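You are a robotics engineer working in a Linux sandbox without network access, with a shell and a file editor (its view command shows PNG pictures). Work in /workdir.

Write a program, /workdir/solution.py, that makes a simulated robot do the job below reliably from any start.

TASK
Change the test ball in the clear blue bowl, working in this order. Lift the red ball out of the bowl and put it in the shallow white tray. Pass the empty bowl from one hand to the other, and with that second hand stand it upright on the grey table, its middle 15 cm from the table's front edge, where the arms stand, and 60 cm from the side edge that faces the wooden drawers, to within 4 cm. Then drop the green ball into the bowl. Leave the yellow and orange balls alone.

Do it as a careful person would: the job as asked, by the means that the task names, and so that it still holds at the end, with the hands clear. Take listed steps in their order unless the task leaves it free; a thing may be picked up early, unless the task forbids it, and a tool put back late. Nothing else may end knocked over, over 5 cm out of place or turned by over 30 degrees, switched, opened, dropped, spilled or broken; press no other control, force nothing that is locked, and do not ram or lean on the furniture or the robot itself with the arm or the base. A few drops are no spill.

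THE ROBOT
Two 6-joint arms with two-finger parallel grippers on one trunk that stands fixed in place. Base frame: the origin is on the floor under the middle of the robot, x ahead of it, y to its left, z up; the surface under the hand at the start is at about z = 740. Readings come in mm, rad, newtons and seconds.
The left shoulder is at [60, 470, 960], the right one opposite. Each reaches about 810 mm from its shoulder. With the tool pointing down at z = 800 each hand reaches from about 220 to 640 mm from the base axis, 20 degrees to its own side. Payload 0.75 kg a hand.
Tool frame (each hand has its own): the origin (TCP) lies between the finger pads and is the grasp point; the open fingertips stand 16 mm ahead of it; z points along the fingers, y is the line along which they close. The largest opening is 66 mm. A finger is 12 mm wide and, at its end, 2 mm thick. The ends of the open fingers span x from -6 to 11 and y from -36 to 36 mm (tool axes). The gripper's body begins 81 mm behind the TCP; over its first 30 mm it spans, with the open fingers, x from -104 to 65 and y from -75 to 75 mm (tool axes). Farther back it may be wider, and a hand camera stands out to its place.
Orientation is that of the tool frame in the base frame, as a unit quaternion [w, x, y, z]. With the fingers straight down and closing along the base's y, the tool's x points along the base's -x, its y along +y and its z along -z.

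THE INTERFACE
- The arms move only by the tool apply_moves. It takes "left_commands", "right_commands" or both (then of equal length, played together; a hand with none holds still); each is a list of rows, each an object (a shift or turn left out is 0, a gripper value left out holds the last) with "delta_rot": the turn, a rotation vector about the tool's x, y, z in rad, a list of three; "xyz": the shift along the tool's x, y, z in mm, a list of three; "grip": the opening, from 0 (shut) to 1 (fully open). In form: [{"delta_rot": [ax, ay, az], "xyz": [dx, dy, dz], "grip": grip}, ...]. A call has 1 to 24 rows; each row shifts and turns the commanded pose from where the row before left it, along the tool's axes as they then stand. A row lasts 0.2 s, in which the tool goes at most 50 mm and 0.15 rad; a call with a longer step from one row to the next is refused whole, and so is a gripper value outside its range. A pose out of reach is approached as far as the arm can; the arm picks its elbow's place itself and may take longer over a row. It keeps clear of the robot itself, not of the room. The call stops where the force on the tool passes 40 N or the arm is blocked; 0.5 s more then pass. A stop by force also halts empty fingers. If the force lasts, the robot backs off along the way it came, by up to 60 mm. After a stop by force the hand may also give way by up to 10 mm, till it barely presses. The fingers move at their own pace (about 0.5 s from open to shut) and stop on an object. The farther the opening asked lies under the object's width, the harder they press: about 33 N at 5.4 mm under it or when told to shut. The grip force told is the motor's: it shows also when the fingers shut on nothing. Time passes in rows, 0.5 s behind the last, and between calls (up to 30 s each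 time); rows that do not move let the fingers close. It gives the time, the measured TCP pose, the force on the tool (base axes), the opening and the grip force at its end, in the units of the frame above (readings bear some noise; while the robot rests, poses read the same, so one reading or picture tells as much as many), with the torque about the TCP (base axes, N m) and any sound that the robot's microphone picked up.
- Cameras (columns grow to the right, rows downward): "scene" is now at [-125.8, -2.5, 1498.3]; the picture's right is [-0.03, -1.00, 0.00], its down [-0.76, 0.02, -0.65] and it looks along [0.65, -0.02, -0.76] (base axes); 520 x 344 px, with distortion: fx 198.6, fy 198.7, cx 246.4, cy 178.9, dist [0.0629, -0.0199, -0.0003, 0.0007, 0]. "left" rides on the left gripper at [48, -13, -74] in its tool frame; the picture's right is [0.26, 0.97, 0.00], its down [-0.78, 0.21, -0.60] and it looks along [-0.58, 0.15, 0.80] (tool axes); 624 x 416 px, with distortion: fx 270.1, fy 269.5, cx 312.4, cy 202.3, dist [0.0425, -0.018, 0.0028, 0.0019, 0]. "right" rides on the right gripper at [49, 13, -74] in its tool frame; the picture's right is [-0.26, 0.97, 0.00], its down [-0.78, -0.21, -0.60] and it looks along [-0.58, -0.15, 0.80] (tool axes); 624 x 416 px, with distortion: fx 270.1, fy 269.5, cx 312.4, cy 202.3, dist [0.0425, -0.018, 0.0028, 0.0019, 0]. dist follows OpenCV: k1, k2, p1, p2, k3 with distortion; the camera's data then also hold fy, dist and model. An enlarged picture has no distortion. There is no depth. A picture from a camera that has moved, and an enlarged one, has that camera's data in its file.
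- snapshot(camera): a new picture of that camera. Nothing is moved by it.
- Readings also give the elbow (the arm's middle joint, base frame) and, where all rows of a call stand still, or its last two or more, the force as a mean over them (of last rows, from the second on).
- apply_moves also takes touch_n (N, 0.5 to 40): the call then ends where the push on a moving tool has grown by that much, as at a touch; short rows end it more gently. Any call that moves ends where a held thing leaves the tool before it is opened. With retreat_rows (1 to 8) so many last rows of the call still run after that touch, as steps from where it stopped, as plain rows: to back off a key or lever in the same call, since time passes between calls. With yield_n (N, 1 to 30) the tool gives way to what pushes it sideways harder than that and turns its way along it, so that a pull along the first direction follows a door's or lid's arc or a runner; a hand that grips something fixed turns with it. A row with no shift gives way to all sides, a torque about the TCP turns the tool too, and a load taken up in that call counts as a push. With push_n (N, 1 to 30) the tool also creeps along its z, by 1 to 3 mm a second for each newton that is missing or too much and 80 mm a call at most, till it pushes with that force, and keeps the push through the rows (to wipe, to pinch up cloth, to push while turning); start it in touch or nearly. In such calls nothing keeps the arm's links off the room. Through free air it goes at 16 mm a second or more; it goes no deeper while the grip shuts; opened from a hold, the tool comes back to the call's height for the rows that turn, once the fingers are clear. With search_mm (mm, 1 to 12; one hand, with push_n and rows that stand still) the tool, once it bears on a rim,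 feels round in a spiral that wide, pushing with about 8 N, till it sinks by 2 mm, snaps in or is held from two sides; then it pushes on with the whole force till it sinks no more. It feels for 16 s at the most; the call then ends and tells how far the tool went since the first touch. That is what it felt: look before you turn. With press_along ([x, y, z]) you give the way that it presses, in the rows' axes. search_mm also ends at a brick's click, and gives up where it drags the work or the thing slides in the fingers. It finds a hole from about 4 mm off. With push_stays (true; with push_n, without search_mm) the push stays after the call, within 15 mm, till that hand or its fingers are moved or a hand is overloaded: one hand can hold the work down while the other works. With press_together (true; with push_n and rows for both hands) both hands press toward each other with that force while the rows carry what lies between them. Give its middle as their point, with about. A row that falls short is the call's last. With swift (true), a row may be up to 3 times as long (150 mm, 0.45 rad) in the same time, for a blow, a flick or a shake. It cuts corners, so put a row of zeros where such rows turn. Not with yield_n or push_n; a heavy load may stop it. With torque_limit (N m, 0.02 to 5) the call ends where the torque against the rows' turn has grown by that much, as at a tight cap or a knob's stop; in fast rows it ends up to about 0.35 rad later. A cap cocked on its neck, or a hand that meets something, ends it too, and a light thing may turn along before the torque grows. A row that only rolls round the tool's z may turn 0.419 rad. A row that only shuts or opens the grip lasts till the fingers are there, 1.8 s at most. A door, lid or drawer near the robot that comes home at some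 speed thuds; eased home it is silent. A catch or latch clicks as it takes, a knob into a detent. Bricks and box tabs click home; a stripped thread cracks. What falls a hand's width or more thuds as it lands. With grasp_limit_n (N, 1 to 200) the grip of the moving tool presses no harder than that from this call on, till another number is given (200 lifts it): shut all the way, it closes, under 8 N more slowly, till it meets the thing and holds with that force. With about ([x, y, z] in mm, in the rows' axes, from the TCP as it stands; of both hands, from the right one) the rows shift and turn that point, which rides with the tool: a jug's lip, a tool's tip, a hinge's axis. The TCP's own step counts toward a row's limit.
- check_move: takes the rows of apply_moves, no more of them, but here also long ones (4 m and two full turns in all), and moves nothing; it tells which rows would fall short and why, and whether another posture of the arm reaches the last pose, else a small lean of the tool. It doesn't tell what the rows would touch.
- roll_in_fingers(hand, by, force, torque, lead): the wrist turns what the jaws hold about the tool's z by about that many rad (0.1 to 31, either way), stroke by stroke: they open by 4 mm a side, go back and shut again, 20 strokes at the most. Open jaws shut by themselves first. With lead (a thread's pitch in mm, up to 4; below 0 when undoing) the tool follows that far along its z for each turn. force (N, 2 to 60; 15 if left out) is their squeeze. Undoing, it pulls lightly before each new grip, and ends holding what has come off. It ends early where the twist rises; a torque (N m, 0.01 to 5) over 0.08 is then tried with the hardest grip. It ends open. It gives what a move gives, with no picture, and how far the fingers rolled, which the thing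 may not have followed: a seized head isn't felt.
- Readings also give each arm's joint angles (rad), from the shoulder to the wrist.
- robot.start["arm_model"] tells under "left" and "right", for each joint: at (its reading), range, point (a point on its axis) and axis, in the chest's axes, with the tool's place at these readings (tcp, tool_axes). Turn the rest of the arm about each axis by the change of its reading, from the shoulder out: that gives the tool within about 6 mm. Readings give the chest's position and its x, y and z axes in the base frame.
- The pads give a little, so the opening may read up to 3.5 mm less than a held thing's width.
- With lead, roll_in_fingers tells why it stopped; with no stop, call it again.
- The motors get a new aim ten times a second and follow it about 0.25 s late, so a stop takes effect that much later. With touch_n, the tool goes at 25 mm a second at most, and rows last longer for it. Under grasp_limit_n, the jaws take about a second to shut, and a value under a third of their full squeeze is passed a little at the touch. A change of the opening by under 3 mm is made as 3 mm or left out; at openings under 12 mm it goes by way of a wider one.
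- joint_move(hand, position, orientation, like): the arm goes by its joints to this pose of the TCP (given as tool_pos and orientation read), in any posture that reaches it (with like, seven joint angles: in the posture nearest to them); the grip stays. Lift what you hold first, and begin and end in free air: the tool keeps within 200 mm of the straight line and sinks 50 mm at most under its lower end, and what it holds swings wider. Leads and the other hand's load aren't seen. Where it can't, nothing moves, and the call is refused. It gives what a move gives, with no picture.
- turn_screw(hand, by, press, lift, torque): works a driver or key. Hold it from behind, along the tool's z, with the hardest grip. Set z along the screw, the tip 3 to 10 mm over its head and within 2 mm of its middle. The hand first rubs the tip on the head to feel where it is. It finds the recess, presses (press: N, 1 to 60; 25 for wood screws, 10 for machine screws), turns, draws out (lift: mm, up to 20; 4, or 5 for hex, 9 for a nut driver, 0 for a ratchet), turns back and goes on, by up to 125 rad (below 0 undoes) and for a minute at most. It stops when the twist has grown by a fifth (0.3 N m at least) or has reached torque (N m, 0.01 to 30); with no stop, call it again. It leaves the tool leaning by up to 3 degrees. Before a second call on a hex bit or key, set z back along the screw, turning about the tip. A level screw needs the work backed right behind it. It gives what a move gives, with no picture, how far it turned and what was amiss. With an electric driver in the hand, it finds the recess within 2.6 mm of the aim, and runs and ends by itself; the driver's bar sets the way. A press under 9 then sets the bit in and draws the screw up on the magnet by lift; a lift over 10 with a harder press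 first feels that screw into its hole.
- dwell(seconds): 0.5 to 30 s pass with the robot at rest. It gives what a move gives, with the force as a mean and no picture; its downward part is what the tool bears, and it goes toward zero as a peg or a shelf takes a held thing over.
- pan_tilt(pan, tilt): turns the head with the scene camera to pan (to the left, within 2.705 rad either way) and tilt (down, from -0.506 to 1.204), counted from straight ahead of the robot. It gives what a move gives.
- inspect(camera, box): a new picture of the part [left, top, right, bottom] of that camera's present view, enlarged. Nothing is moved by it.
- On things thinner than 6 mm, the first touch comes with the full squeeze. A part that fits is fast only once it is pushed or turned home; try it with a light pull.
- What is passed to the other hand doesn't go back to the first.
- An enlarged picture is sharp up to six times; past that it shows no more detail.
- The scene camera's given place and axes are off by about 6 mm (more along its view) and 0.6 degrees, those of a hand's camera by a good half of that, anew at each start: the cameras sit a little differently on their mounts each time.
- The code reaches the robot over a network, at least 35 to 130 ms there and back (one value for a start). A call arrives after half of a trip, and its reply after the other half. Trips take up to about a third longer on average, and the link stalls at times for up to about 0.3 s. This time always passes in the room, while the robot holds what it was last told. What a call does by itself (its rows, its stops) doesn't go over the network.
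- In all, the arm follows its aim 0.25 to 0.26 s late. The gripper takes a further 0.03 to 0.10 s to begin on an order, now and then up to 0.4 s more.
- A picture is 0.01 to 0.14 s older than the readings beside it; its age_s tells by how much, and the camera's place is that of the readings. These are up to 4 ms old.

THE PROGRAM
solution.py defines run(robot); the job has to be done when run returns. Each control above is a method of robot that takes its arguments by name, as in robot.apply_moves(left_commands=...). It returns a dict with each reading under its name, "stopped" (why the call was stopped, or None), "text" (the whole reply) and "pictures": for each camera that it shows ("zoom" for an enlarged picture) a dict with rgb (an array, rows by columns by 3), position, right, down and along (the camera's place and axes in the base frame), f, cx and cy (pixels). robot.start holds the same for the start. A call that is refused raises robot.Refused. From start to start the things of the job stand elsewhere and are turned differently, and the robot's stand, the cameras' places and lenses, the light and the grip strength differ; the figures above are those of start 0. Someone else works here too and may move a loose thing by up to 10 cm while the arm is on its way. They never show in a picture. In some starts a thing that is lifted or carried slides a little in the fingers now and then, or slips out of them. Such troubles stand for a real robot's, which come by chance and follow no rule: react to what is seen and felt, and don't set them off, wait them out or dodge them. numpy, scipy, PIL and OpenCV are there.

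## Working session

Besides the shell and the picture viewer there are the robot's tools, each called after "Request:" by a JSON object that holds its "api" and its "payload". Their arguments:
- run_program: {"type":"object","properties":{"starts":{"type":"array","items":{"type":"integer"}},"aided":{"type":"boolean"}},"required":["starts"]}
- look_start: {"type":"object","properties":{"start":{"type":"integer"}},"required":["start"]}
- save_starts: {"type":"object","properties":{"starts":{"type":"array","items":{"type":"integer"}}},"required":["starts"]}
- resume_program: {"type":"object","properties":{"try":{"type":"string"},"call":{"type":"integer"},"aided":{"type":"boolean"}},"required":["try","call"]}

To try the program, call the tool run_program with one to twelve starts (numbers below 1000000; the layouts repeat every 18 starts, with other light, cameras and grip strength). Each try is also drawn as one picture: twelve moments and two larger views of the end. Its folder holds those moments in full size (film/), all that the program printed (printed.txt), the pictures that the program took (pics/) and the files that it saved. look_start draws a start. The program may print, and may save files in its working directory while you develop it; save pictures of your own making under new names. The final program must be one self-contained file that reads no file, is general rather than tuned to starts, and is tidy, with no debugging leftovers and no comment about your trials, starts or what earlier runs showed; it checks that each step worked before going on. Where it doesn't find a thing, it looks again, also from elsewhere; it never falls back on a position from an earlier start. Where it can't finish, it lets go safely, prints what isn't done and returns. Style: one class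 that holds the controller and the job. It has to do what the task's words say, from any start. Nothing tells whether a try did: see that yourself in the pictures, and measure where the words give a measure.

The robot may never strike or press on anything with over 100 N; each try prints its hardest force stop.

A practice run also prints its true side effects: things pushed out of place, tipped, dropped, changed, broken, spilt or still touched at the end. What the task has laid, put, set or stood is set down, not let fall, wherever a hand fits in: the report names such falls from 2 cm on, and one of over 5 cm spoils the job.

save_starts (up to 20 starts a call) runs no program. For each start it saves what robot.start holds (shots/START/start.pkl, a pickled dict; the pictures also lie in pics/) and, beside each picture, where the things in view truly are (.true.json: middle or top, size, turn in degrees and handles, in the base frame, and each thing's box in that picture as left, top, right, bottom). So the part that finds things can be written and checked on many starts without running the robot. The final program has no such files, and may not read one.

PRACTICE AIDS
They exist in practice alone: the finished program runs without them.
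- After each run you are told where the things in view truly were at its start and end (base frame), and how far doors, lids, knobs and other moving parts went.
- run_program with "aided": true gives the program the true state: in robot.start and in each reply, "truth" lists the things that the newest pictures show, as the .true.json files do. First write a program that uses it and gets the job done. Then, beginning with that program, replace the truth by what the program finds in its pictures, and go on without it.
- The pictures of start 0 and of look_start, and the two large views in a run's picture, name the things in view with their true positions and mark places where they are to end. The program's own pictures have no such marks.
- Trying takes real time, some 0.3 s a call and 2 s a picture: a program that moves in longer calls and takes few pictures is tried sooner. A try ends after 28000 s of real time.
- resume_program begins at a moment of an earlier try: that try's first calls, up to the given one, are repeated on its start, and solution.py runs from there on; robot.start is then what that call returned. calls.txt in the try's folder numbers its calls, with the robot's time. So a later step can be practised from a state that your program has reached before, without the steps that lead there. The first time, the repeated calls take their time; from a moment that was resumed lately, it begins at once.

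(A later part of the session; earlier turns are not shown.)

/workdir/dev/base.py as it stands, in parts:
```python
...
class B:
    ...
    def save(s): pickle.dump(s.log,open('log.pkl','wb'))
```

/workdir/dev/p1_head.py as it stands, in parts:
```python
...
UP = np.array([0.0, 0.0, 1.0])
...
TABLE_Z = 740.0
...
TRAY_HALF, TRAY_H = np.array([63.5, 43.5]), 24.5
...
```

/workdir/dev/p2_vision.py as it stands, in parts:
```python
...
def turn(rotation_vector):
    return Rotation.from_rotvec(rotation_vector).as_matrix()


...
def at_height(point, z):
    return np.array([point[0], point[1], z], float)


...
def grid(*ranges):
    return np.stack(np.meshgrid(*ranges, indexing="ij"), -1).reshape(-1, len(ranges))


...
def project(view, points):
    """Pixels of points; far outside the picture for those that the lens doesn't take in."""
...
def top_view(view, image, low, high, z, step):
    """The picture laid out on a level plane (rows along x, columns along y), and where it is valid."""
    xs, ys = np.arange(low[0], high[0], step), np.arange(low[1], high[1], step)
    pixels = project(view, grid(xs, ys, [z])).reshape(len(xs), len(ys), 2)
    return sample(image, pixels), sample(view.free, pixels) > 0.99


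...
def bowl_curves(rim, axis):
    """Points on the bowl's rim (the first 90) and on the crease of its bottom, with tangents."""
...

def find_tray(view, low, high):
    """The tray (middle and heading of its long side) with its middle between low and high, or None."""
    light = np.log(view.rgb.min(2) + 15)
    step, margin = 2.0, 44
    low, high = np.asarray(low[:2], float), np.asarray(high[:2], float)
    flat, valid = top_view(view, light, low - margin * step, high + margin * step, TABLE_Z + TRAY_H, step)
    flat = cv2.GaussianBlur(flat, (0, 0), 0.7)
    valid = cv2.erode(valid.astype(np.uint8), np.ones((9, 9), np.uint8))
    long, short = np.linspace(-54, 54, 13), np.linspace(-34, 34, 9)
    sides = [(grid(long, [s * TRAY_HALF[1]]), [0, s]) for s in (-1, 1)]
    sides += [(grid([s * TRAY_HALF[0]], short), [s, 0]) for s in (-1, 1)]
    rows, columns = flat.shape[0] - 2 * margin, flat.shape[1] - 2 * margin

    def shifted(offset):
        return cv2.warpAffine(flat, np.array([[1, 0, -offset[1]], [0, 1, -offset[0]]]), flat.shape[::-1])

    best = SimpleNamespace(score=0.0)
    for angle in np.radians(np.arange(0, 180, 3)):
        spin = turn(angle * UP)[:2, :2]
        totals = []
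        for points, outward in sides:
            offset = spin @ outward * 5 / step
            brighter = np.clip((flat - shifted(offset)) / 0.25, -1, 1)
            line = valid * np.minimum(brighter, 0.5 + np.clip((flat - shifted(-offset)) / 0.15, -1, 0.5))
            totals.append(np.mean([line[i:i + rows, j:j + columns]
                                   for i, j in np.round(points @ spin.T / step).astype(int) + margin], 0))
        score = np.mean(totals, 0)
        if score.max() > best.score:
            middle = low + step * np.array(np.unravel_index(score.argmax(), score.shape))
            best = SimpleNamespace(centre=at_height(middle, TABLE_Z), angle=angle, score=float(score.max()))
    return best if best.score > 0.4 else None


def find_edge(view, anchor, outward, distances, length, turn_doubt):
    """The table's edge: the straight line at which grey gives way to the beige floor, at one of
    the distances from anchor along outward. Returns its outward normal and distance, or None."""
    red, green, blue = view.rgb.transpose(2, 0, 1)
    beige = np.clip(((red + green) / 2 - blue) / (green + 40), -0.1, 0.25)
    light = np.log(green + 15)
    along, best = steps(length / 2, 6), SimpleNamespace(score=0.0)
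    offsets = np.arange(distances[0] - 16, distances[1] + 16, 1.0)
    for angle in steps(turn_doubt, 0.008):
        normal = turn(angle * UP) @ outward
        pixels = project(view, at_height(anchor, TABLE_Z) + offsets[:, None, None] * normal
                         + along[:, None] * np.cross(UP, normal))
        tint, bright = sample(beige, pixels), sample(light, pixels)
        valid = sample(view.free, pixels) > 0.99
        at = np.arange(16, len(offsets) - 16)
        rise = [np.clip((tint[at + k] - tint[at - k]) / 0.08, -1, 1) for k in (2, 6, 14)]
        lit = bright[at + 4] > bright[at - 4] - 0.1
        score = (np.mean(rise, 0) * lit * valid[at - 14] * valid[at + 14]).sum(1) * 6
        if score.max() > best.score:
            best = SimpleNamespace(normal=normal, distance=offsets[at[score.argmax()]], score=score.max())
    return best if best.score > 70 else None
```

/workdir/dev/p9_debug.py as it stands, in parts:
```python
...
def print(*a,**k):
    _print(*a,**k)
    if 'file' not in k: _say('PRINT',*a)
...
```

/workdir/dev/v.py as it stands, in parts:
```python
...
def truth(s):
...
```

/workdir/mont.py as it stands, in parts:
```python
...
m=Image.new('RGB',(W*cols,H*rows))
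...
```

```bash
cd /workdir && cat dev/p9_debug.py dev/e5.py dev/v.py mont.py summ.py; ls runs
```

```text
# ---- development wrapper
import pickle, time, functools
_LOG=[]; _F=open('debug.txt','w'); _J=[None]
np.set_printoptions(precision=1,suppress=True,linewidth=250)
def _say(*a):
    print(f"[{_J[0].reading['t']:6.1f} #{_N[0]}]" if _J[0] else '',*a,file=_F,flush=True)
_N=[0]
_mv=make_view
def make_view(p):
    v=_mv(p); v.raw=p['rgb']; v.call=_N[0]; return v
def _fmt(x):
    if isinstance(x,SimpleNamespace): return '<'+' '.join(f"{k}={_fmt(v*57.3 if k in('axis','normal','angle') else v)}" for k,v in vars(x).items() if k!='ray')+'>'
    if isinstance(x,(list,tuple)): return '['+' '.join(_fmt(v) for v in x)+']'
    if isinstance(x,(float,np.floating)): return f'{x:.2f}'
    if isinstance(x,np.ndarray) and x.shape==(3,3): return 'R(x%s z%s)'%(np.array2string(x[:,0],precision=2),np.array2string(x[:,2],precision=2))
    return str(x)
def _wrap(name):
    f=globals()[name]
    def g(view,*a):
        t=time.process_time(); r=f(view,*a)
        if name!='find_balls' or hasattr(view,'tool'): _say('   ',name,_fmt(a) if name=='find_balls' else '','->',_fmt(r),f'{time.process_time()-t:.1f}s', ('tool '+_fmt(view.tool[0])) if hasattr(view,'tool') else '')
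        d={k:v for k,v in vars(view).items() if k not in('rgb','free')}; d['free']=np.packbits(view.free>0.5)
        _LOG.append((name,d,a,r)); return r
    globals()[name]=g
for _n in('find_bowl','find_balls','find_tray','find_edge','fit_mount'): _wrap(_n)
def _trace(name,res=False):
    f=getattr(BowlJob,name)
    def g(self,*a,**k):
        if not res: _say(name,_fmt(a))
        t=time.process_time(); r=f(self,*a,**k)
        if res: _say(name,_fmt(a) if name!='ball_in_hand' else '','=>',_fmt(r),f'{time.process_time()-t:.1f}s')
        if name=='survey': _say('   things',{k:_fmt(v) for k,v in self.things.items()})
        if name=='measure_front_edge': _say('   MARK',self.mark())
        return r
    setattr(BowlJob,name,g)
for _n in('survey','measure_front_edge','shift_ball','pick_ball','put_ball','take_rim','stand_bowl','lower','release','grasp','free_hands','restand_bowl'): _trace(_n)
for _n in('ball_grip','plan_pass','ball_in_hand','bowl_in_hand'): _trace(_n,True)
class _R:
    def __init__(s,r): s.r=r; s.start=r.start; s.Refused=r.Refused; s.tr={}
    def __getattr__(s,n):
        def g(**k):
            r=getattr(s.r,n)(**k); _N[0]+=1
            if n=='apply_moves':
                h=list(k)[0].split('_')[0]; j=_J[0]
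                _say('      move',h,len(k[h+'_commands']),'pos',np.array(r[h+'_tool_pos']),'lag',np.array(r[h+'_tool_pos'])-j.aim[h][0],'F',np.array(r[h+'_wrist_force']),'w',r[h+'_grip_width'],r['stopped'] or '',[l for l in r['text'].split('\n') if not l.startswith(('t:','left_','right_','chest','head','left joints','right joints'))] or '')
            if r.get('truth'):
                t=[(x['name'][:6],x['centre'],x.get('tilt')) for x in r['truth'] if x['name'] in('ball','bowl','ball tray')]
                new=[x for x in t if str(x) not in s.tr]
                for x in new: s.tr[str(x)]=1
                if new: _say('   TRUTH',new)
            return r
        return g
_print=print
def run(robot):
    j=BowlJob(_R(robot)); _J[0]=j
    try: _main(j)
    finally: pickle.dump(_LOG,open('log.pkl','wb'))
def print(*a,**k):
    _print(*a,**k)
    if 'file' not in k: _say('PRINT',*a)
def _main(j): j.work()
def _main(j):
    j.prepare()
    for f in (j.measure_side_edge,j.survey,j.measure_front_edge):
        try: f()
        except RuntimeError as e: print(e)
    if j.front: print(j.mark())
import pickle,json,time,sys
from PIL import Image
exec(open('/workdir/dev/p1_head.py').read()+open('/workdir/dev/p2_vision.py').read())
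np.set_printoptions(precision=1,suppress=True,linewidth=200)
def qmat(q): return Rotation.from_quat([q[1],q[2],q[3],q[0]]).as_matrix()
def truth(s):
    T=json.load(open(f'/workdir/shots/{s}/pics/000_scene.true.json'))['things']; o={}
    b=[t for t in T if t['name']=='bowl'][0]['centre']; o['bowl']=np.array([b[0],b[1],816.])
    for t in T:
        if t['name']=='ball':
            x,y,z=t['centre']; o['green' if z<755 else 'red' if abs(y-b[1])<5 else 'yellow' if x>b[0] else 'orange']=np.array(t['centre'])
        if t['name']=='ball tray': o['tray']=np.array(t['centre'])
        if t['name']=='table front strip': o['goal']=np.array(t['top'])+[10,-10,0]
    return o
import sys
from PIL import Image
out=sys.argv[1]; cols=int(sys.argv[2]); fs=sys.argv[3:]
ims=[Image.open(f).convert('RGB') for f in fs]
W=max(i.size[0] for i in ims);H=max(i.size[1] for i in ims)
rows=(len(ims)+cols-1)//cols
m=Image.new('RGB',(W*cols,H*rows))
for k,i in enumerate(ims): m.paste(i,((k%cols)*W,(k//cols)*H))
if m.size[0]>1600: m=m.resize((1600,int(m.size[1]*1600/m.size[0])),Image.LANCZOS)
m.save(out)
import json,pickle,sys
for s in map(int,sys.argv[1:]):
    d=pickle.load(open(f'shots/{s}/start.pkl','rb'))
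    print('---',s,d['left_tool_pos'],d['right_tool_pos'],d['head pan, tilt'],d['pictures']['scene']['position'],d['pictures']['scene']['f'],d['pictures']['left']['f'],d['pictures']['left']['rgb'].shape)
    t=json.load(open(f'shots/{s}/pics/000_scene.true.json'))
    for th in t['things']:
        if 'size' not in th: print('   ',th); continue
        print('   ',th['name'],th.get('centre',th.get('top')),th['size'],th['yaw'],end=';')
    print()
002_start2
003_start2
004_start2
005_start3
007_start1
007_start14
```

```bash
cd /workdir && sed -n 228,350p dev/p4_job.py
```

```text
            pose = self.view_pose(hand, at_height(spot, TABLE_Z + RIM_H), -0.7 * SIDE[hand])
            if missing and pose:
                seen = {}
                self.collect(self.look_from(hand, pose), spot[:2] - 180, spot[:2] + 180, seen)
                found = {**seen, **found}
                self.park(hand)
        self.things.update(found)
        if needed - set(found):
            raise RuntimeError("not found: " + ", ".join(sorted(needed - set(found))))
        for colour in set(COLOURS) & set(found):
            inside = self.in_bowl(colour) or self.in_tray(colour)
            self.things[colour].centre[2] = TABLE_Z + BALL_R + FLOOR * inside

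    def measure_side_edge(self):
        for x in (450, 600, 330):
            anchor, outward = np.array([x, 0, TABLE_Z]), np.array([0, -1.0, 0])
            view = self.head_view((x - 230, -780), (x + 230, -220))
            edge = find_edge(view, anchor, outward, (220, 780), 420, 0.25)
            if edge:
                self.side = edge.normal, edge.normal @ anchor + edge.distance
                return
        raise RuntimeError("the table's side edge wasn't found")

    def measure_front_edge(self):
        """The robot's stand can hide this edge from the scene camera. So a hand's camera looks
        back at it, with the bowl in view as level and landmark."""
        outward = np.cross(self.side[0], UP)
        near = "left" if self.things["bowl"].rim[1] > 0 else "right"
        for yaw, hand in itertools.product((2.1, 2.5, 1.7), (near, OTHER[near])):
            rim = self.things["bowl"].rim
            pose = self.view_pose(hand, rim, -yaw * SIDE[hand])
            if pose is None:
                continue
            view = self.look_from(hand, pose)
            seen = find_bowl(view, rim, UP, (120, 120), 12, 0.1)
            self.park(hand)
            landmark = self.bowl_from_head(standing_bowl(rim), 120, 0)
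            if landmark:
                self.things["bowl"] = landmark
            if not seen or not landmark or level_distance(seen.rim, landmark.rim) > 45 or level_distance(rim, landmark.rim) > 6:
                continue
            level = swing(seen.axis, UP)
            view.position, view.axes = landmark.rim + level @ (view.position - seen.rim), level @ view.axes
            edge = find_edge(view, landmark.rim, outward, (45, 360), 600, 0.15)
            if edge:
                self.front = outward, outward @ landmark.rim + edge.distance
                return
        raise RuntimeError("the table's front edge wasn't found")

    def bowl_from_head(self, expected, span, height_doubt):
        view = self.head_view(expected.rim - span - 75, expected.rim + span + 75)
        return find_bowl(view, expected.rim, expected.axis, (span, span), height_doubt, 0.08)

    def ball_in_hand(self, hand, view):
        """The middle of the held ball in the tool frame."""
        self.check_grip(hand)
        for ball in find_balls(view, self.held[hand]):
            seat = (ball.centre - view.tool[0]) @ view.tool[1]
            if np.linalg.norm(seat - BALL_SEAT) < 20:
                return seat
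        return BALL_SEAT

    def bowl_in_hand(self, hand, expected):
        """The held bowl in the tool frame, given as it was last known there."""
        self.check_grip(hand)
        view = self.look(hand)
        position, axes = view.tool
        for span, tilt_doubt in ((8, 0.08), (28, 0.25)):
            bowl = find_bowl(view, position + axes @ expected.rim, axes @ expected.axis, (span, span), span, tilt_doubt)
            if bowl:
                return SimpleNamespace(rim=(bowl.rim - position) @ axes, axis=bowl.axis @ axes)
        raise RuntimeError(f"the bowl isn't seen in the {hand} hand")

    # ------------------------------------------------------------ the state of the job

    def in_bowl(self, colour):
        return level_distance(self.things[colour].centre, self.things["bowl"].rim) < RING_R + 8

    def in_tray(self, colour):
        return tray_inset(self.things["tray"], self.things[colour].centre) > 0

    def mark(self):
        """The place asked for the bowl."""
        edges = np.array([self.front[0][:2], self.side[0][:2]])
        return at_height(np.linalg.solve(edges, [self.front[1] - FROM_FRONT, self.side[1] - FROM_SIDE]), TABLE_Z)

    def bowl_stands(self):
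        bowl = self.things["bowl"]
        return self.second_hand and level_distance(bowl.rim, self.mark()) < 24 and bowl.axis[2] > 0.97

    def left_to_do(self):
        """The steps that are not done, in their order."""
        known = self.front and {"bowl", "tray", "red", "green"} <= set(self.things)
        done = {"put the red ball in the tray": known and self.in_tray("red"),
                "pass the bowl to the other hand": self.second_hand,
                "stand the bowl on its mark": known and self.bowl_stands(),
                "drop the green ball into the bowl": known and self.in_bowl("green")}
        return [step for step in done if not done[step]]

    def room(self, points, *but):
        """Distance, seen from above, from points to the nearest thing or edge of the table."""
        gaps = [limit - points @ normal for normal, limit in (self.front, self.side)]
        for name, thing in self.things.items():
            if name == "tray" and name not in but:
                gaps.append(-tray_inset(thing, points))
            elif name not in but:
                gaps.append(level_distance(points, place_of(thing)) - (RIM_R if name == "bowl" else BALL_R))
        return np.min(gaps, 0)

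    def free_spot(self, near, room, *but):
        """The spot next to near that has that much room and is clear of the bowl's mark."""
        spots = at_height(near, TABLE_Z) + grid(steps(200, 10), steps(250, 10), [0])
        lack = np.maximum(room - self.room(spots, *but), 0) + np.maximum(np.abs(spots[:, 0] - 390) - 90, 0)
        if "bowl" not in but:
            lack += np.maximum(RIM_R + room - level_distance(spots, self.mark()), 0)
        return spots[(10 * lack + level_distance(spots, near)).argmin()]

    # ------------------------------------------------------------ the balls

    def ball_grip(self, hand, centre, colour):
        """(cost, axes) of the best way for the hand to reach a ball at centre, along its fingers."""
        points = hand_points(hand, BALL_OPENING) - BALL_SEAT
        sweep = np.vstack([points - [0, 0, back] for back in (0, 5, 30, 60, 90)])
```

Request:
{"api": "run_program", "payload": {"starts": [0,1,2,3,4,5,6,7,8], "aided": true}}

```text
start 0: the program ran to its end; ended at 29 s after 21 calls; force stops 0; side effects: none; picture: runs/008_start0/film.png
truly, at the start (base frame, mm): ball middle [410.0, 7.0, 757.0], turned -90.0 degrees; ball tray middle [410.0, -153.0, 752.0], turned -90.0 degrees; bowl middle [410.0, 7.0, 778.0], turned -90.0 degrees; table front strip top [370.0, 118.0, 740.0], turned -90.0 degrees; ball middle [463.0, 238.0, 753.0], turned -52.0 degrees; ball middle [392.0, -193.0, 757.0], turned -90.0 degrees; ball middle [428.0, -193.0, 757.0], turned -90.0 degrees
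truly, at the end (base frame, mm): ball middle [410.0, 7.0, 757.0], turned -90.0 degrees; ball tray middle [410.0, -153.0, 752.0], turned -90.0 degrees; bowl middle [410.0, 7.0, 778.0], turned -90.0 degrees; table front strip top [370.0, 118.0, 740.0], turned -90.0 degrees; ball middle [463.0, 238.0, 753.0], turned -52.0 degrees; ball middle [392.0, -193.0, 757.0], turned -90.0 degrees; ball middle [428.0, -193.0, 757.0], turned -90.0 degrees
[392.  115.9 740. ]

start 1: the program ran to its end; ended at 37 s after 29 calls; force stops 0; side effects: none; picture: runs/008_start1/film.png
truly, at the start (base frame, mm): ball middle [410.0, -148.0, 757.0], turned -90.0 degrees; ball tray middle [410.0, -308.0, 752.0], turned -90.0 degrees; bowl middle [410.0, -148.0, 778.0], turned -90.0 degrees; table front strip top [370.0, 118.0, 740.0], turned -90.0 degrees; ball middle [422.0, 15.0, 753.0], turned -9.0 degrees; ball middle [392.0, -348.0, 757.0], turned -90.0 degrees; ball middle [428.0, -348.0, 757.0], turned -90.0 degrees
truly, at the end (base frame, mm): ball middle [410.0, -148.0, 757.0], turned -90.0 degrees; ball tray middle [410.0, -308.0, 752.0], turned -90.0 degrees; bowl middle [410.0, -148.0, 778.0], turned -90.0 degrees; table front strip top [370.0, 118.0, 740.0], turned -90.0 degrees; ball middle [422.0, 15.0, 753.0], turned -9.0 degrees; ball middle [392.0, -348.0, 757.0], turned -90.0 degrees; ball middle [428.0, -348.0, 757.0], turned -90.0 degrees
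[412.9 104.9 740. ]

start 2: the program ran to its end; ended at 17 s after 12 calls; force stops 0; side effects: none; picture: runs/008_start2/film.png
truly, at the start (base frame, mm): ball middle [360.0, -57.0, 757.0], turned -90.0 degrees; ball tray middle [360.0, -217.0, 752.0], turned -90.0 degrees; bowl middle [360.0, -57.0, 778.0], turned -90.0 degrees; table front strip top [320.0, 218.0, 740.0], turned -90.0 degrees; ball middle [426.0, 124.0, 753.0], turned 87.0 degrees; ball middle [342.0, -257.0, 757.0], turned -90.0 degrees; ball middle [378.0, -257.0, 757.0], turned -90.0 degrees; plastic table sheet middle [675.0, 150.0, 741.0], its own corners [[459.0, 662.0, 740.0], [456.0, -380.0, 740.0], [904.0, -379.0, 740.0], [905.0, 487.0, 740.0]], 100% lying open
truly, at the end (base frame, mm): ball middle [360.0, -57.0, 757.0], turned -90.0 degrees; ball tray middle [360.0, -217.0, 752.0], turned -90.0 degrees; bowl middle [360.0, -57.0, 778.0], turned -90.0 degrees; table front strip top [320.0, 218.0, 740.0], turned -90.0 degrees; ball middle [426.0, 124.0, 753.0], turned 87.0 degrees; ball middle [378.0, -257.0, 757.0], turned -90.0 degrees; ball middle [342.0, -257.0, 757.0], turned -90.0 degrees
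[341.6 190.9 740. ]

start 3: the program ran to its end; ended at 39 s after 29 calls; force stops 0; side effects: none; picture: runs/008_start3/film.png
truly, at the start (base frame, mm): ball middle [460.0, -92.0, 757.0], turned -90.0 degrees; ball tray middle [460.0, -252.0, 752.0], turned -90.0 degrees; bowl middle [460.0, -92.0, 778.0], turned -90.0 degrees; table front strip top [420.0, 218.0, 740.0], turned -90.0 degrees; ball middle [433.0, 36.0, 753.0], turned 167.0 degrees; ball middle [442.0, -292.0, 757.0], turned -90.0 degrees; ball middle [478.0, -292.0, 757.0], turned -90.0 degrees
truly, at the end (base frame, mm): ball middle [460.0, -92.0, 757.0], turned -90.0 degrees; ball tray middle [460.0, -252.0, 752.0], turned -90.0 degrees; bowl middle [460.0, -92.0, 778.0], turned -90.0 degrees; table front strip top [420.0, 218.0, 740.0], turned -90.0 degrees; ball middle [433.0, 36.0, 753.0], turned 167.0 degrees; ball middle [442.0, -292.0, 757.0], turned -90.0 degrees; ball middle [478.0, -292.0, 757.0], turned -90.0 degrees
[433.2 210.1 740. ]

start 4: the program ran to its end; ended at 17 s after 12 calls; force stops 0; side effects: none; picture: runs/008_start4/film.png
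truly, at the start (base frame, mm): ball middle [460.0, -1.0, 757.0], turned -90.0 degrees; ball tray middle [460.0, -161.0, 752.0], turned -90.0 degrees; bowl middle [460.0, -1.0, 778.0], turned -90.0 degrees; table front strip top [420.0, 118.0, 740.0], turned -90.0 degrees; ball middle [520.0, 109.0, 753.0], turned -90.0 degrees; ball middle [442.0, -201.0, 757.0], turned -90.0 degrees; ball middle [478.0, -201.0, 757.0], turned -90.0 degrees
truly, at the end (base frame, mm): ball middle [460.0, -1.0, 757.0], turned -90.0 degrees; ball tray middle [460.0, -161.0, 752.0], turned -90.0 degrees; bowl middle [460.0, -1.0, 778.0], turned -90.0 degrees; table front strip top [420.0, 118.0, 740.0], turned -90.0 degrees; ball middle [520.0, 109.0, 753.0], turned -90.0 degrees; ball middle [442.0, -201.0, 757.0], turned -90.0 degrees; ball middle [478.0, -201.0, 757.0], turned -90.0 degrees
[433.9 100.4 740. ]

start 5: the program ran to its end; ended at 39 s after 29 calls; force stops 0; side effects: none; picture: runs/008_start5/film.png
truly, at the start (base frame, mm): ball middle [410.0, -106.0, 757.0], turned -90.0 degrees; ball tray middle [410.0, -266.0, 752.0], turned -90.0 degrees; bowl middle [410.0, -106.0, 778.0], turned -90.0 degrees; table front strip top [370.0, 168.0, 740.0], turned -90.0 degrees; ball middle [342.0, 0.0, 753.0], turned -147.0 degrees; ball middle [392.0, -306.0, 757.0], turned -90.0 degrees; ball middle [428.0, -306.0, 757.0], turned -90.0 degrees
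truly, at the end (base frame, mm): ball middle [410.0, -106.0, 757.0], turned -90.0 degrees; ball tray middle [410.0, -266.0, 752.0], turned -90.0 degrees; bowl middle [410.0, -106.0, 778.0], turned -90.0 degrees; table front strip top [370.0, 168.0, 740.0], turned -90.0 degrees; ball middle [342.0, 0.0, 753.0], turned -147.0 degrees; ball middle [392.0, -306.0, 757.0], turned -90.0 degrees; ball middle [428.0, -306.0, 757.0], turned -90.0 degrees
[389.8 153.5 740. ]

start 6: the program ran to its end; ended at 16 s after 12 calls; force stops 0; side effects: none; picture: runs/008_start6/film.png
truly, at the start (base frame, mm): ball middle [360.0, -143.0, 757.0], turned -90.0 degrees; ball tray middle [360.0, -303.0, 752.0], turned -90.0 degrees; bowl middle [360.0, -143.0, 778.0], turned -90.0 degrees; table front strip top [320.0, 168.0, 740.0], turned -90.0 degrees; ball middle [428.0, 8.0, 753.0], turned 24.0 degrees; ball middle [342.0, -343.0, 757.0], turned -90.0 degrees; ball middle [378.0, -343.0, 757.0], turned -90.0 degrees
truly, at the end (base frame, mm): ball middle [360.0, -143.0, 757.0], turned -90.0 degrees; ball tray middle [360.0, -303.0, 752.0], turned -90.0 degrees; bowl middle [360.0, -143.0, 778.0], turned -90.0 degrees; table front strip top [320.0, 168.0, 740.0], turned -90.0 degrees; ball middle [428.0, 8.0, 753.0], turned 24.0 degrees; ball middle [378.0, -343.0, 757.0], turned -90.0 degrees; ball middle [342.0, -343.0, 757.0], turned -90.0 degrees
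[352.8 154.8 740. ]

start 7: the program ran to its end; ended at 17 s after 12 calls; force stops 0; side effects: none; picture: runs/008_start7/film.png
truly, at the start (base frame, mm): ball middle [460.0, 90.0, 757.0], turned -90.0 degrees; ball tray middle [460.0, -70.0, 752.0], turned -90.0 degrees; bowl middle [460.0, 90.0, 778.0], turned -90.0 degrees; table front strip top [420.0, 218.0, 740.0], turned -90.0 degrees; ball middle [520.0, 200.0, 753.0], turned -90.0 degrees; ball middle [442.0, -110.0, 757.0], turned -90.0 degrees; ball middle [478.0, -110.0, 757.0], turned -90.0 degrees
truly, at the end (base frame, mm): ball middle [460.0, 90.0, 757.0], turned -90.0 degrees; ball tray middle [460.0, -70.0, 752.0], turned -90.0 degrees; bowl middle [460.0, 90.0, 778.0], turned -90.0 degrees; table front strip top [420.0, 218.0, 740.0], turned -90.0 degrees; ball middle [520.0, 200.0, 753.0], turned -90.0 degrees; ball middle [442.0, -110.0, 757.0], turned -90.0 degrees; ball middle [478.0, -110.0, 757.0], turned -90.0 degrees
[440.9 209.2 740. ]

start 8: the program ran to its end; ended at 16 s after 12 calls; force stops 0; side effects: none; picture: runs/008_start8/film.png
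truly, at the start (base frame, mm): ball middle [410.0, 16.0, 757.0], turned -90.0 degrees; ball tray middle [410.0, -144.0, 752.0], turned -90.0 degrees; bowl middle [410.0, 16.0, 778.0], turned -90.0 degrees; table front strip top [370.0, 118.0, 740.0], turned -90.0 degrees; ball middle [486.0, 224.0, 753.0], turned -120.0 degrees; ball middle [392.0, -184.0, 757.0], turned -90.0 degrees; ball middle [428.0, -184.0, 757.0], turned -90.0 degrees
truly, at the end (base frame, mm): ball middle [410.0, 16.0, 757.0], turned -90.0 degrees; ball tray middle [410.0, -144.0, 752.0], turned -90.0 degrees; bowl middle [410.0, 16.0, 778.0], turned -90.0 degrees; table front strip top [370.0, 118.0, 740.0], turned -90.0 degrees; ball middle [486.0, 224.0, 753.0], turned -120.0 degrees; ball middle [392.0, -184.0, 757.0], turned -90.0 degrees; ball middle [428.0, -184.0, 757.0], turned -90.0 degrees
[383.9 121.1 740. ]
```

```bash
cd /workdir && for s in 1 2 3; do echo == $s; grep -v "move \|TRUTH" runs/008_start$s/debug.txt | cut -c1-420; done
```

```text
== 1
[   0.0 #0]     fit_mount  -> [[ 48.6 -13.  -70. ] R(x[0.26 0.97 0.  ] z[-0.57  0.15  0.8 ])] 0.1s 
[   0.0 #0]     fit_mount  -> [[ 45.6  13.2 -72.7] R(x[-0.25  0.97  0.  ] z[-0.58 -0.15  0.8 ])] 0.1s 
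[   5.5 #5]     find_edge  -> <normal=[ -1.4 -57.3   0. ] distance=496.00 score=375.44> 0.4s 
[   5.5 #5] survey []
[   5.5 #6]     find_bowl  -> <rim=[ 429.  -148.5  816.4] axis=[-1.7  0.9 57.3] score=0.70> 0.2s 
[   5.5 #6]     find_tray  -> None 0.4s 
[   5.5 #7]     find_bowl  -> <rim=[ 429.2 -148.2  816.2] axis=[-1.6  0.8 57.3] score=0.56> 0.2s 
[   5.5 #7]     find_tray  -> None 0.5s 
[   5.5 #8]     find_bowl  -> None 0.1s 
[   5.5 #8]     find_tray  -> None 0.5s 
[  11.3 #11]     find_bowl  -> None 0.1s tool [387.3 137.5 980.6]
[  11.3 #11]     find_tray  -> None 0.2s tool [387.3 137.5 980.6]
[  11.3 #11]     find_balls [red] -> [] 0.0s tool [387.3 137.5 980.6]
[  11.3 #11]     find_balls [orange] -> [] 0.0s tool [387.3 137.5 980.6]
[  11.3 #11]     find_balls [yellow] -> [] 0.0s tool [387.3 137.5 980.6]
[  11.3 #11]     find_balls [green] -> [<centre=[421.3  17.7 742.6] score=0.75>] 0.0s tool [387.3 137.5 980.6]
[  17.2 #15]     find_bowl  -> <rim=[ 402.  -140.3  822.2] axis=[ 1.6 -3.1 57.2] score=0.80> 0.2s tool [ 387.9 -169.   974.2]
[  17.2 #15]     find_tray  -> None 0.2s tool [ 387.9 -169.   974.2]
[  17.2 #15]     find_balls [red] -> [<centre=[ 401.9 -136.5  760. ] score=1.00>] 0.0s tool [ 387.9 -169.   974.2]
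[  17.2 #15]     find_balls [orange] -> [] 0.0s tool [ 387.9 -169.   974.2]
[  17.2 #15]     find_balls [yellow] -> [<centre=[ 411.6 -334.3  751.5] score=0.48>] 0.0s tool [ 387.9 -169.   974.2]
[  17.2 #15]     find_balls [green] -> [] 0.0s tool [ 387.9 -169.   974.2]
[  22.3 #19]     find_bowl  -> None 0.2s tool [386.8 384.  971.9]
[  22.3 #19]     find_tray  -> None 0.2s tool [386.8 384.  971.9]
[  22.3 #19]     find_balls [red] -> [] 0.0s tool [386.8 384.  971.9]
[  22.3 #19]     find_balls [orange] -> [<centre=[ 692.6 -169.3  850.1] score=0.44>] 0.0s tool [386.8 384.  971.9]
[  22.3 #19]     find_balls [yellow] -> [] 0.0s tool [386.8 384.  971.9]
[  22.3 #19]     find_balls [green] -> [] 0.0s tool [386.8 384.  971.9]
[  26.5 #23]     find_bowl  -> None 0.1s tool [ 389.4 -383.9  972.1]
[  26.5 #23]     find_tray  -> <centre=[ 412. -298.  740.] angle=87.01 score=0.61> 0.2s tool [ 389.4 -383.9  972.1]
[  26.5 #23]     find_balls [red] -> [] 0.0s tool [ 389.4 -383.9  972.1]
[  26.5 #23]     find_balls [orange] -> [<centre=[ 393.4 -333.3  752.9] score=1.00>] 0.0s tool [ 389.4 -383.9  972.1]
[  26.5 #23]     find_balls [yellow] -> [<centre=[ 430.5 -334.8  752.5] score=1.00>] 0.0s tool [ 389.4 -383.9  972.1]
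[  26.5 #23]     find_balls [green] -> [] 0.0s tool [ 389.4 -383.9  972.1]
[  28.3 #24]    things {'tray': '<centre=[ 412. -298.  740.] angle=87.01 score=0.61>', 'orange': '<centre=[ 416.7 -351.7  757. ] score=1.00>', 'yellow': '<centre=[ 453.2 -351.8  753. ] score=1.00>', 'bowl': '<rim=[ 429.  -148.5  816.4] axis=[-1.7  0.9 57.3] score=0.70>', 'red': '<centre=[ 432.8 -150.3  757. ] score=1.00>', 'green': '<centre=[440.6  13.2 753. ] score=1.00>'}
[  28.3 #24] measure_front_edge []
[  32.8 #27]     find_bowl  -> <rim=[ 409.  -139.6  824.3] axis=[ 0.6 -3.5 57.2] score=0.72> 0.2s tool [ 456.7 -197.9  978.1]
[  36.7 #29]     find_bowl  -> <rim=[ 428.8 -149.   816.8] axis=[-1.9  0.7 57.3] score=0.75> 0.1s 
[  36.7 #29]     find_edge  -> <normal=[-57.3   2.3   0. ] distance=172.00 score=318.00> 0.2s tool [ 456.7 -197.9  978.1]
[  36.7 #29]    MARK [412.9 104.9 740. ]
[  36.7 #29] PRINT [412.9 104.9 740. ]
== 2
[   0.0 #0]     fit_mount  -> [[ 48.3 -10.7 -72. ] R(x[ 0.26  0.97 -0.  ] z[-0.57  0.16  0.8 ])] 0.2s 
[   0.0 #0]     fit_mount  -> [[ 46.8  11.9 -70.1] R(x[-0.25  0.97  0.  ] z[-0.58 -0.15  0.8 ])] 0.1s 
[   6.2 #5]     find_edge  -> <normal=[ -0.5 -57.3   0. ] distance=410.00 score=426.00> 0.3s 
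[   6.2 #5] survey []
[   6.2 #6]     find_bowl  -> None 0.2s 
[   6.2 #6]     find_tray  -> <centre=[ 362. -230.  740.] angle=90.01 score=0.46> 0.4s 
[   6.2 #7]     find_bowl  -> <rim=[360.6 -65.1 816.6] axis=[-1.9  1.2 57.3] score=0.52> 0.2s 
[   6.2 #7]     find_tray  -> None 0.4s 
[   6.2 #7]    things {'tray': '<centre=[ 362. -230.  740.] angle=90.01 score=0.46>', 'red': '<centre=[364.1 -66.5 757. ] score=1.00>', 'orange': '<centre=[ 346.4 -271.   757. ] score=1.00>', 'yellow': '<centre=[ 383.4 -271.2  757. ] score=1.00>', 'bowl': '<rim=[360.6 -65.1 816.6] axis=[-1.9  1.2 57.3] score=0.52>', 'green': '<centre=[428.  116.8 753. ] score=1.00>'}
[   6.2 #7] measure_front_edge []
[  12.9 #10]     find_bowl  -> <rim=[363.5 -54.6 820.4] axis=[-2.  -0.7 57.3] score=0.82> 0.2s tool [ 388.5 -114.6  980.7]
[  16.9 #12]     find_bowl  -> <rim=[361.6 -65.6 816.5] axis=[-3.5  1.3 57.2] score=0.50> 0.1s 
[  16.9 #12]     find_edge  -> <normal=[-57.3  -0.5   0. ] distance=172.00 score=328.94> 0.1s tool [ 388.5 -114.6  980.7]
[  16.9 #12]    MARK [341.6 190.9 740. ]
[  16.9 #12] PRINT [341.6 190.9 740. ]
== 3
[   0.0 #0]     fit_mount  -> [[ 49.8 -12.  -74.3] R(x[ 0.26  0.97 -0.  ] z[-0.58  0.16  0.8 ])] 0.1s 
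[   0.0 #0]     fit_mount  -> [[ 51.1  13.6 -76.4] R(x[-0.26  0.97 -0.  ] z[-0.58 -0.15  0.8 ])] 0.1s 
[   6.2 #5]     find_edge  -> <normal=[ -0.5 -57.3   0. ] distance=390.00 score=365.56> 0.4s 
[   6.2 #5] survey []
[   6.2 #6]     find_bowl  -> <rim=[452.  -90.5 816.1] axis=[-1.   0.  57.3] score=0.63> 0.1s 
[   6.2 #6]     find_tray  -> None 0.4s 
[   6.2 #7]     find_bowl  -> <rim=[452.1 -90.5 816.1] axis=[-0.9  0.1 57.3] score=0.54> 0.2s 
[   6.2 #7]     find_tray  -> None 0.4s 
[   6.2 #8]     find_bowl  -> None 0.1s 
[   6.2 #8]     find_tray  -> None 0.4s 
[  12.5 #11]     find_bowl  -> <rim=[465.1 -88.7 814.6] axis=[-1.4 -0.8 57.3] score=0.20> 0.2s tool [386.4 138.3 979. ]
[  12.5 #11]     find_tray  -> None 0.2s tool [386.4 138.3 979. ]
[  12.5 #11]     find_balls [red] -> [] 0.0s tool [386.4 138.3 979. ]
[  12.5 #11]     find_balls [orange] -> [<centre=[1211.8 -351.2  767.6] score=0.40>] 0.0s tool [386.4 138.3 979. ]
[  12.5 #11]     find_balls [yellow] -> [] 0.0s tool [386.4 138.3 979. ]
[  12.5 #11]     find_balls [green] -> [<centre=[439.1  34.9 745.9] score=1.00>] 0.0s tool [386.4 138.3 979. ]
[  18.8 #15]     find_bowl  -> <rim=[449.  -93.9 817.5] axis=[ 2.7 -1.5 57.2] score=0.46> 0.2s tool [ 388.3 -166.4  978.6]
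[  18.8 #15]     find_tray  -> None 0.2s tool [ 388.3 -166.4  978.6]
[  18.8 #15]     find_balls [red] -> [<centre=[448.3 -92.2 757. ] score=1.00>] 0.0s tool [ 388.3 -166.4  978.6]
[  18.8 #15]     find_balls [orange] -> [<centre=[ 434.9 -293.7  748.2] score=1.00>] 0.0s tool [ 388.3 -166.4  978.6]
[  18.8 #15]     find_balls [yellow] -> [<centre=[ 472.7 -294.3  743.9] score=1.00>] 0.0s tool [ 388.3 -166.4  978.6]
[  18.8 #15]     find_balls [green] -> [] 0.0s tool [ 388.3 -166.4  978.6]
[  24.2 #19]     find_bowl  -> None 0.1s tool [388.2 382.4 972.9]
[  24.2 #19]     find_tray  -> None 0.2s tool [388.2 382.4 972.9]
[  24.2 #19]     find_balls [red] -> [] 0.0s tool [388.2 382.4 972.9]
[  24.2 #19]     find_balls [orange] -> [] 0.0s tool [388.2 382.4 972.9]
[  24.2 #19]     find_balls [yellow] -> [] 0.0s tool [388.2 382.4 972.9]
[  24.2 #19]     find_balls [green] -> [] 0.0s tool [388.2 382.4 972.9]
[  28.6 #23]     find_bowl  -> None 0.2s tool [ 389.6 -383.6  971.6]
[  28.6 #23]     find_tray  -> <centre=[ 452. -246.  740.] angle=90.01 score=0.53> 0.2s tool [ 389.6 -383.6  971.6]
[  28.6 #23]     find_balls [red] -> [] 0.0s tool [ 389.6 -383.6  971.6]
[  28.6 #23]     find_balls [orange] -> [<centre=[ 438.3 -278.7  743.6] score=1.00>] 0.0s tool [ 389.6 -383.6  971.6]
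[  28.6 #23]     find_balls [yellow] -> [<centre=[ 477.2 -277.7  740.9] score=0.90>] 0.0s tool [ 389.6 -383.6  971.6]
[  28.6 #23]     find_balls [green] -> [] 0.0s tool [ 389.6 -383.6  971.6]
[  30.5 #24]    things {'tray': '<centre=[ 452. -246.  740.] angle=90.01 score=0.53>', 'orange': '<centre=[ 435.9 -290.2  757. ] score=0.92>', 'yellow': '<centre=[ 471.9 -290.3  757. ] score=0.94>', 'bowl': '<rim=[452.  -90.5 816.1] axis=[-1.   0.  57.3] score=0.63>', 'red': '<centre=[455.1 -90.8 757. ] score=1.00>', 'green': '<centre=[426.6  37.1 753. ] score=1.00>'}
[  30.5 #24] measure_front_edge []
[  35.2 #27]     find_bowl  -> <rim=[453.1 -96.  821.2] axis=[ 2.  -1.3 57.3] score=0.74> 0.2s tool [ 478.4 -139.7  977.4]
[  39.2 #29]     find_bowl  -> <rim=[451.8 -90.7 816.5] axis=[-0.9 -0.1 57.3] score=0.82> 0.1s 
[  39.2 #29]     find_edge  -> <normal=[-57.3  -0.5   0. ] distance=171.00 score=264.00> 0.2s tool [ 478.4 -139.7  977.4]
[  39.2 #29]    MARK [433.2 210.1 740. ]
[  39.2 #29] PRINT [433.2 210.1 740. ]
```

```bash
cd /workdir && cat > dev/lg.py <<'E'
exec(open('/workdir/dev/v.py').read())
import glob,re,os
class _U(pickle.Unpickler):
    def find_class(s,m,n):
        return super().find_class(m,n)
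def load(run):
    out=[]
    for name,d,a,r in pickle.load(open(f'/workdir/runs/{run}/log.pkl','rb')):
        v=SimpleNamespace(**d); v.rgb=cv2.GaussianBlur(np.asarray(v.raw,np.float32),(0,0),0.8)
        h,w=v.raw.shape[:2]; v.free=np.unpackbits(d['free'])[:h*w].reshape(h,w).astype(np.float32)
        out.append((name,v,a,r))
    return out
def draw_bowl(im,v,b,c=(255,255,0)):
    for p in project(v,bowl_curves(b.rim,b.axis)[0]): cv2.circle(im,(int(round(p[0])),int(round(p[1]))),1,c,-1)
def draw_tray(im,v,t,c=(255,0,255)):
    P=t.centre+(np.array([[1,1,0],[1,-1,0],[-1,-1,0],[-1,1,0]])*np.r_[TRAY_HALF,0]+[0,0,TRAY_H])@turn(t.angle*UP).T
    cv2.polylines(im,[np.round(project(v,P)).astype(np.int32)],True,c,1)
E
cat > dev/t9.py <<'E'
exec(open('/workdir/dev/lg.py').read())
fs=[]
for s in (1,3,5,2):
    L=load(f'008_start{s}')
    n,v,a,r=[x for x in L if x[0]=='find_tray'][0]
    print(v.raw.shape,v.focal)
    Image.fromarray(np.array(v.raw,np.uint8)).save(f'/tmp/a{s}.png'); fs.append(f'/tmp/a{s}.png')
os.system('python3 mont.py /tmp/m.png 2 '+' '.join(fs))
E
python3 dev/t9.py
```

```text
(347, 520, 3) [597.4 597.4]
(347, 520, 3) [597.4 597.4]
(347, 520, 3) [596.6 596.6]
(347, 520, 3) [598.6 598.6]
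```

View /tmp/m.png

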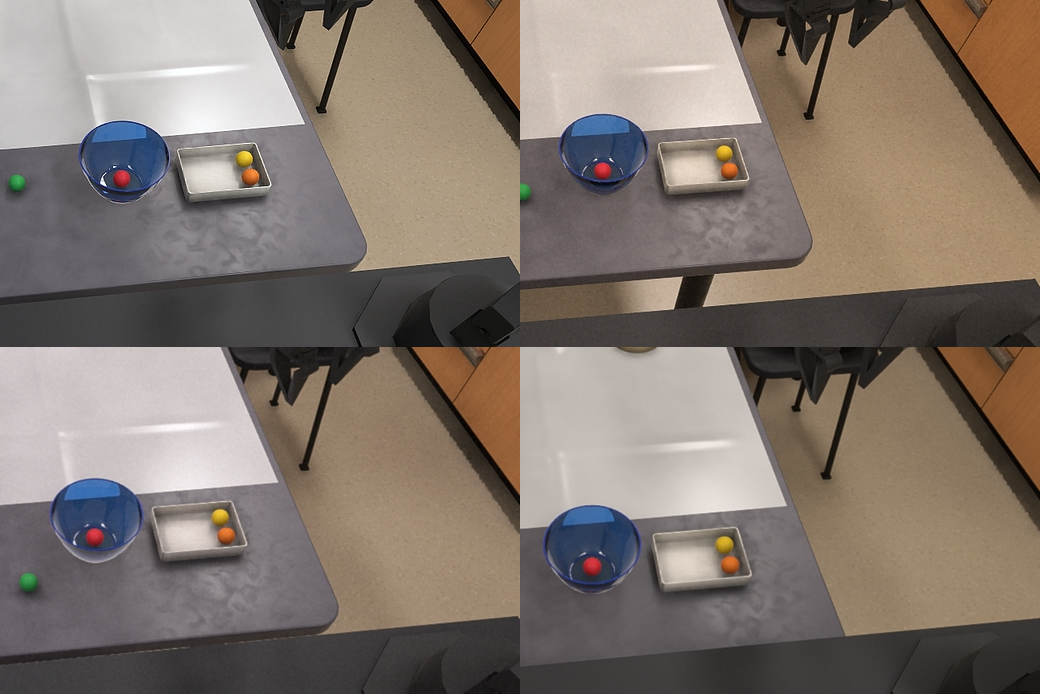

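```bash
cd /workdir && cat > dev/t9.py <<'E'
exec(open('/workdir/dev/lg.py').read())
fs=[]
for s in (1,3,5,2):
  L=load(f'008_start{s}'); T=truth(s)
  for k,(n,v,a,r) in enumerate([x for x in L if x[0]=='find_tray']):
    c=T['tray']
    p=project(v,c)
    if not(30<p[0]<v.raw.shape[1]-30 and 30<p[1]<v.raw.shape[0]-30): continue
    im=np.stack([top_view(v,v.rgb[...,i],c[:2]-[80,100],c[:2]+[80,100],TABLE_Z+TRAY_H,0.5)[0] for i in range(3)],-1).astype(np.uint8)
    Image.fromarray(im[::-1,::-1]).save(f'/tmp/a{s}_{k}.png'); fs.append(f'/tmp/a{s}_{k}.png')
print(fs)
os.system('python3 mont.py /tmp/m.png 4 '+' '.join(fs))
E
python3 dev/t9.py
```

```text
['/tmp/a1_0.png', '/tmp/a1_3.png', '/tmp/a1_6.png', '/tmp/a3_0.png', '/tmp/a3_3.png', '/tmp/a3_4.png', '/tmp/a3_6.png', '/tmp/a5_0.png', '/tmp/a5_3.png', '/tmp/a5_4.png', '/tmp/a5_6.png', '/tmp/a2_0.png']
```

View /tmp/m.png

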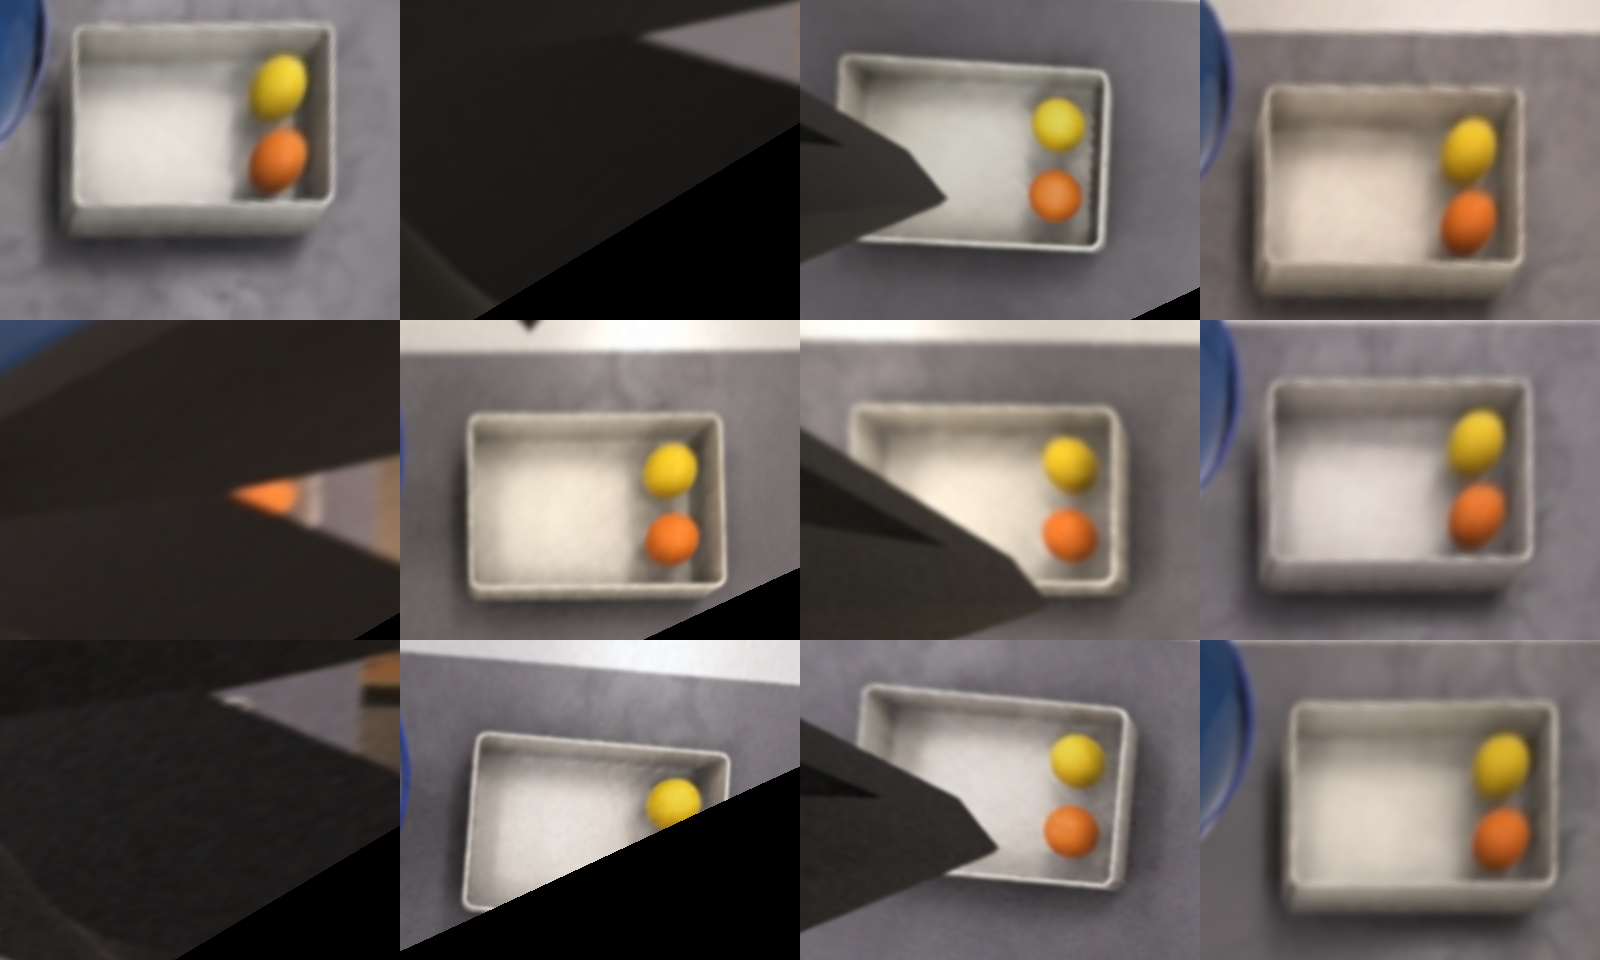

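```bash
cd /workdir && python3 - <<'E'
import re
s=open('dev/p2_vision.py').read()
a=s.index('def find_tray'); b=s.index('def find_edge')
new='''def find_tray(view, low, high):
    """The tray (middle and heading of its long side) with its middle between low and high, or None.
    Its rim is a thin bright line, and its floor is lighter than the table."""
    step, margin = 2.0, 48
    low, high = np.asarray(low[:2], float), np.asarray(high[:2], float)
    flat, valid = top_view(view, np.log(view.rgb.min(2) + 15), low - margin * step, high + margin * step,
                           TABLE_Z + TRAY_H, step)
    valid = cv2.erode(valid.astype(np.float32), np.ones((7, 7), np.uint8))
    rows, columns = flat.shape[0] - 2 * margin, flat.shape[1] - 2 * margin
    long_sides = grid(np.linspace(-54, 54, 13), TRAY_HALF[1] * np.array([-1, 1]))
    short_sides = grid(TRAY_HALF[0] * np.array([-1, 1]), np.linspace(-34, 34, 9))
    floor, around = grid([-40, -20, 0, 20, 40], [-20, 0, 20]), 1.25 * np.vstack([long_sides, short_sides])[::3]

    def total(image, points):
        return sum(image[i:i + rows, j:j + columns] for i, j in np.round(points @ spin.T / step).astype(int) + margin)

    def mean_light(points):
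        return total(flat * valid, points) / (total(valid, points) + 1e-3)

    def line(across):
        flanks = [cv2.warpAffine(flat, np.array([[1, 0, side * across[1]], [0, 1, side * across[0]]]), flat.shape[::-1])
                  for side in (-2.0, 2.0)]
        ridge = np.clip((flat - 0.7 * np.maximum(*flanks) - 0.3 * np.minimum(*flanks)) / 0.1, 0, 1)
        return valid * (0.7 * cv2.dilate(ridge, np.ones((3, 3), np.uint8)) + 0.3 * ridge)

    best = SimpleNamespace(score=0.0)
    for angle in np.radians(np.arange(0, 180, 3)):
        spin = turn(angle * UP)[:2, :2]
        one = total(line(spin[:, 1]), long_sides) / (0.6 * total(valid, long_sides) + 0.4 * len(long_sides))
        other = total(line(spin[:, 0]), short_sides) / (0.6 * total(valid, short_sides) + 0.4 * len(short_sides))
        score = np.sqrt(one * other) * np.clip(0.5 + (mean_light(floor) - mean_light(around)) / 0.4, 0, 1)
        if score.max() > best.score:
            middle = low + step * np.array(np.unravel_index(score.argmax(), score.shape))
            best = SimpleNamespace(centre=at_height(middle, TABLE_Z), angle=angle, score=float(score.max()))
    return best if best.score > TRAY_MIN else None


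'''
open('dev/p2_vision.py','w').write(s[:a]+new+s[b:])
E
cat > dev/t10.py <<'E'
exec(open('/workdir/dev/lg.py').read())
TRAY_MIN=0
for run in sys.argv[1:]:
  s=int(run.split('start')[1]); L=load(run); T=truth(s%18); o=[]
  for k,(n,v,a,r) in enumerate([x for x in L if x[0]=='find_tray']):
    t=time.time(); r=find_tray(v,*a); t=time.time()-t
    if r is None: o.append('None'); continue
    e=(r.centre-T['tray'])[:2]
    o.append(('H' if hasattr(v,'tool') else 'S')+(f'*{r.score:.2f}{e}{np.degrees(r.angle):.0f}' if np.hypot(*e)<35 else f' {r.score:.2f}'))
  print(run,' | '.join(o),f'{t:.1f}s')
E
python3 dev/t10.py $(cd runs; ls -d 008*)
```

```text
008_start0 S*0.92[6. 5.]90 | S*0.55[ 8. 23.]90 | S 0.43 | H 0.48 | H*1.00[0. 9.]90 0.2s
008_start1 S*0.88[22. -4.]90 | S 0.47 | S 0.47 | H 0.23 | H*0.66[-16.  12.]87 | H 0.55 | H*0.80[ 4. 20.]84 0.2s
008_start2 S*0.92[  2. -13.]90 | S 0.30 0.3s
008_start3 S*0.77[-10.   2.]90 | S 0.43 | S 0.49 | H 0.35 | H*0.90[-12.   0.]90 | H 0.24 | H*0.76[-8.  8.]90 0.2s
008_start4 S*0.89[ 0. -5.]90 | S 0.46 0.3s
008_start5 S*0.87[4. 0.]90 | S 0.29 | S 0.41 | H 0.39 | H*0.72[-16.   0.]84 | H 0.24 | H*0.78[6. 4.]84 0.2s
008_start6 S*0.96[ 8. -3.]90 | S 0.28 0.3s
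008_start7 S*0.91[2. 0.]90 | S*0.90[2. 0.]90 0.3s
008_start8 S*0.93[-4. 10.]90 | S*0.75[-4. 10.]90 0.3s
```

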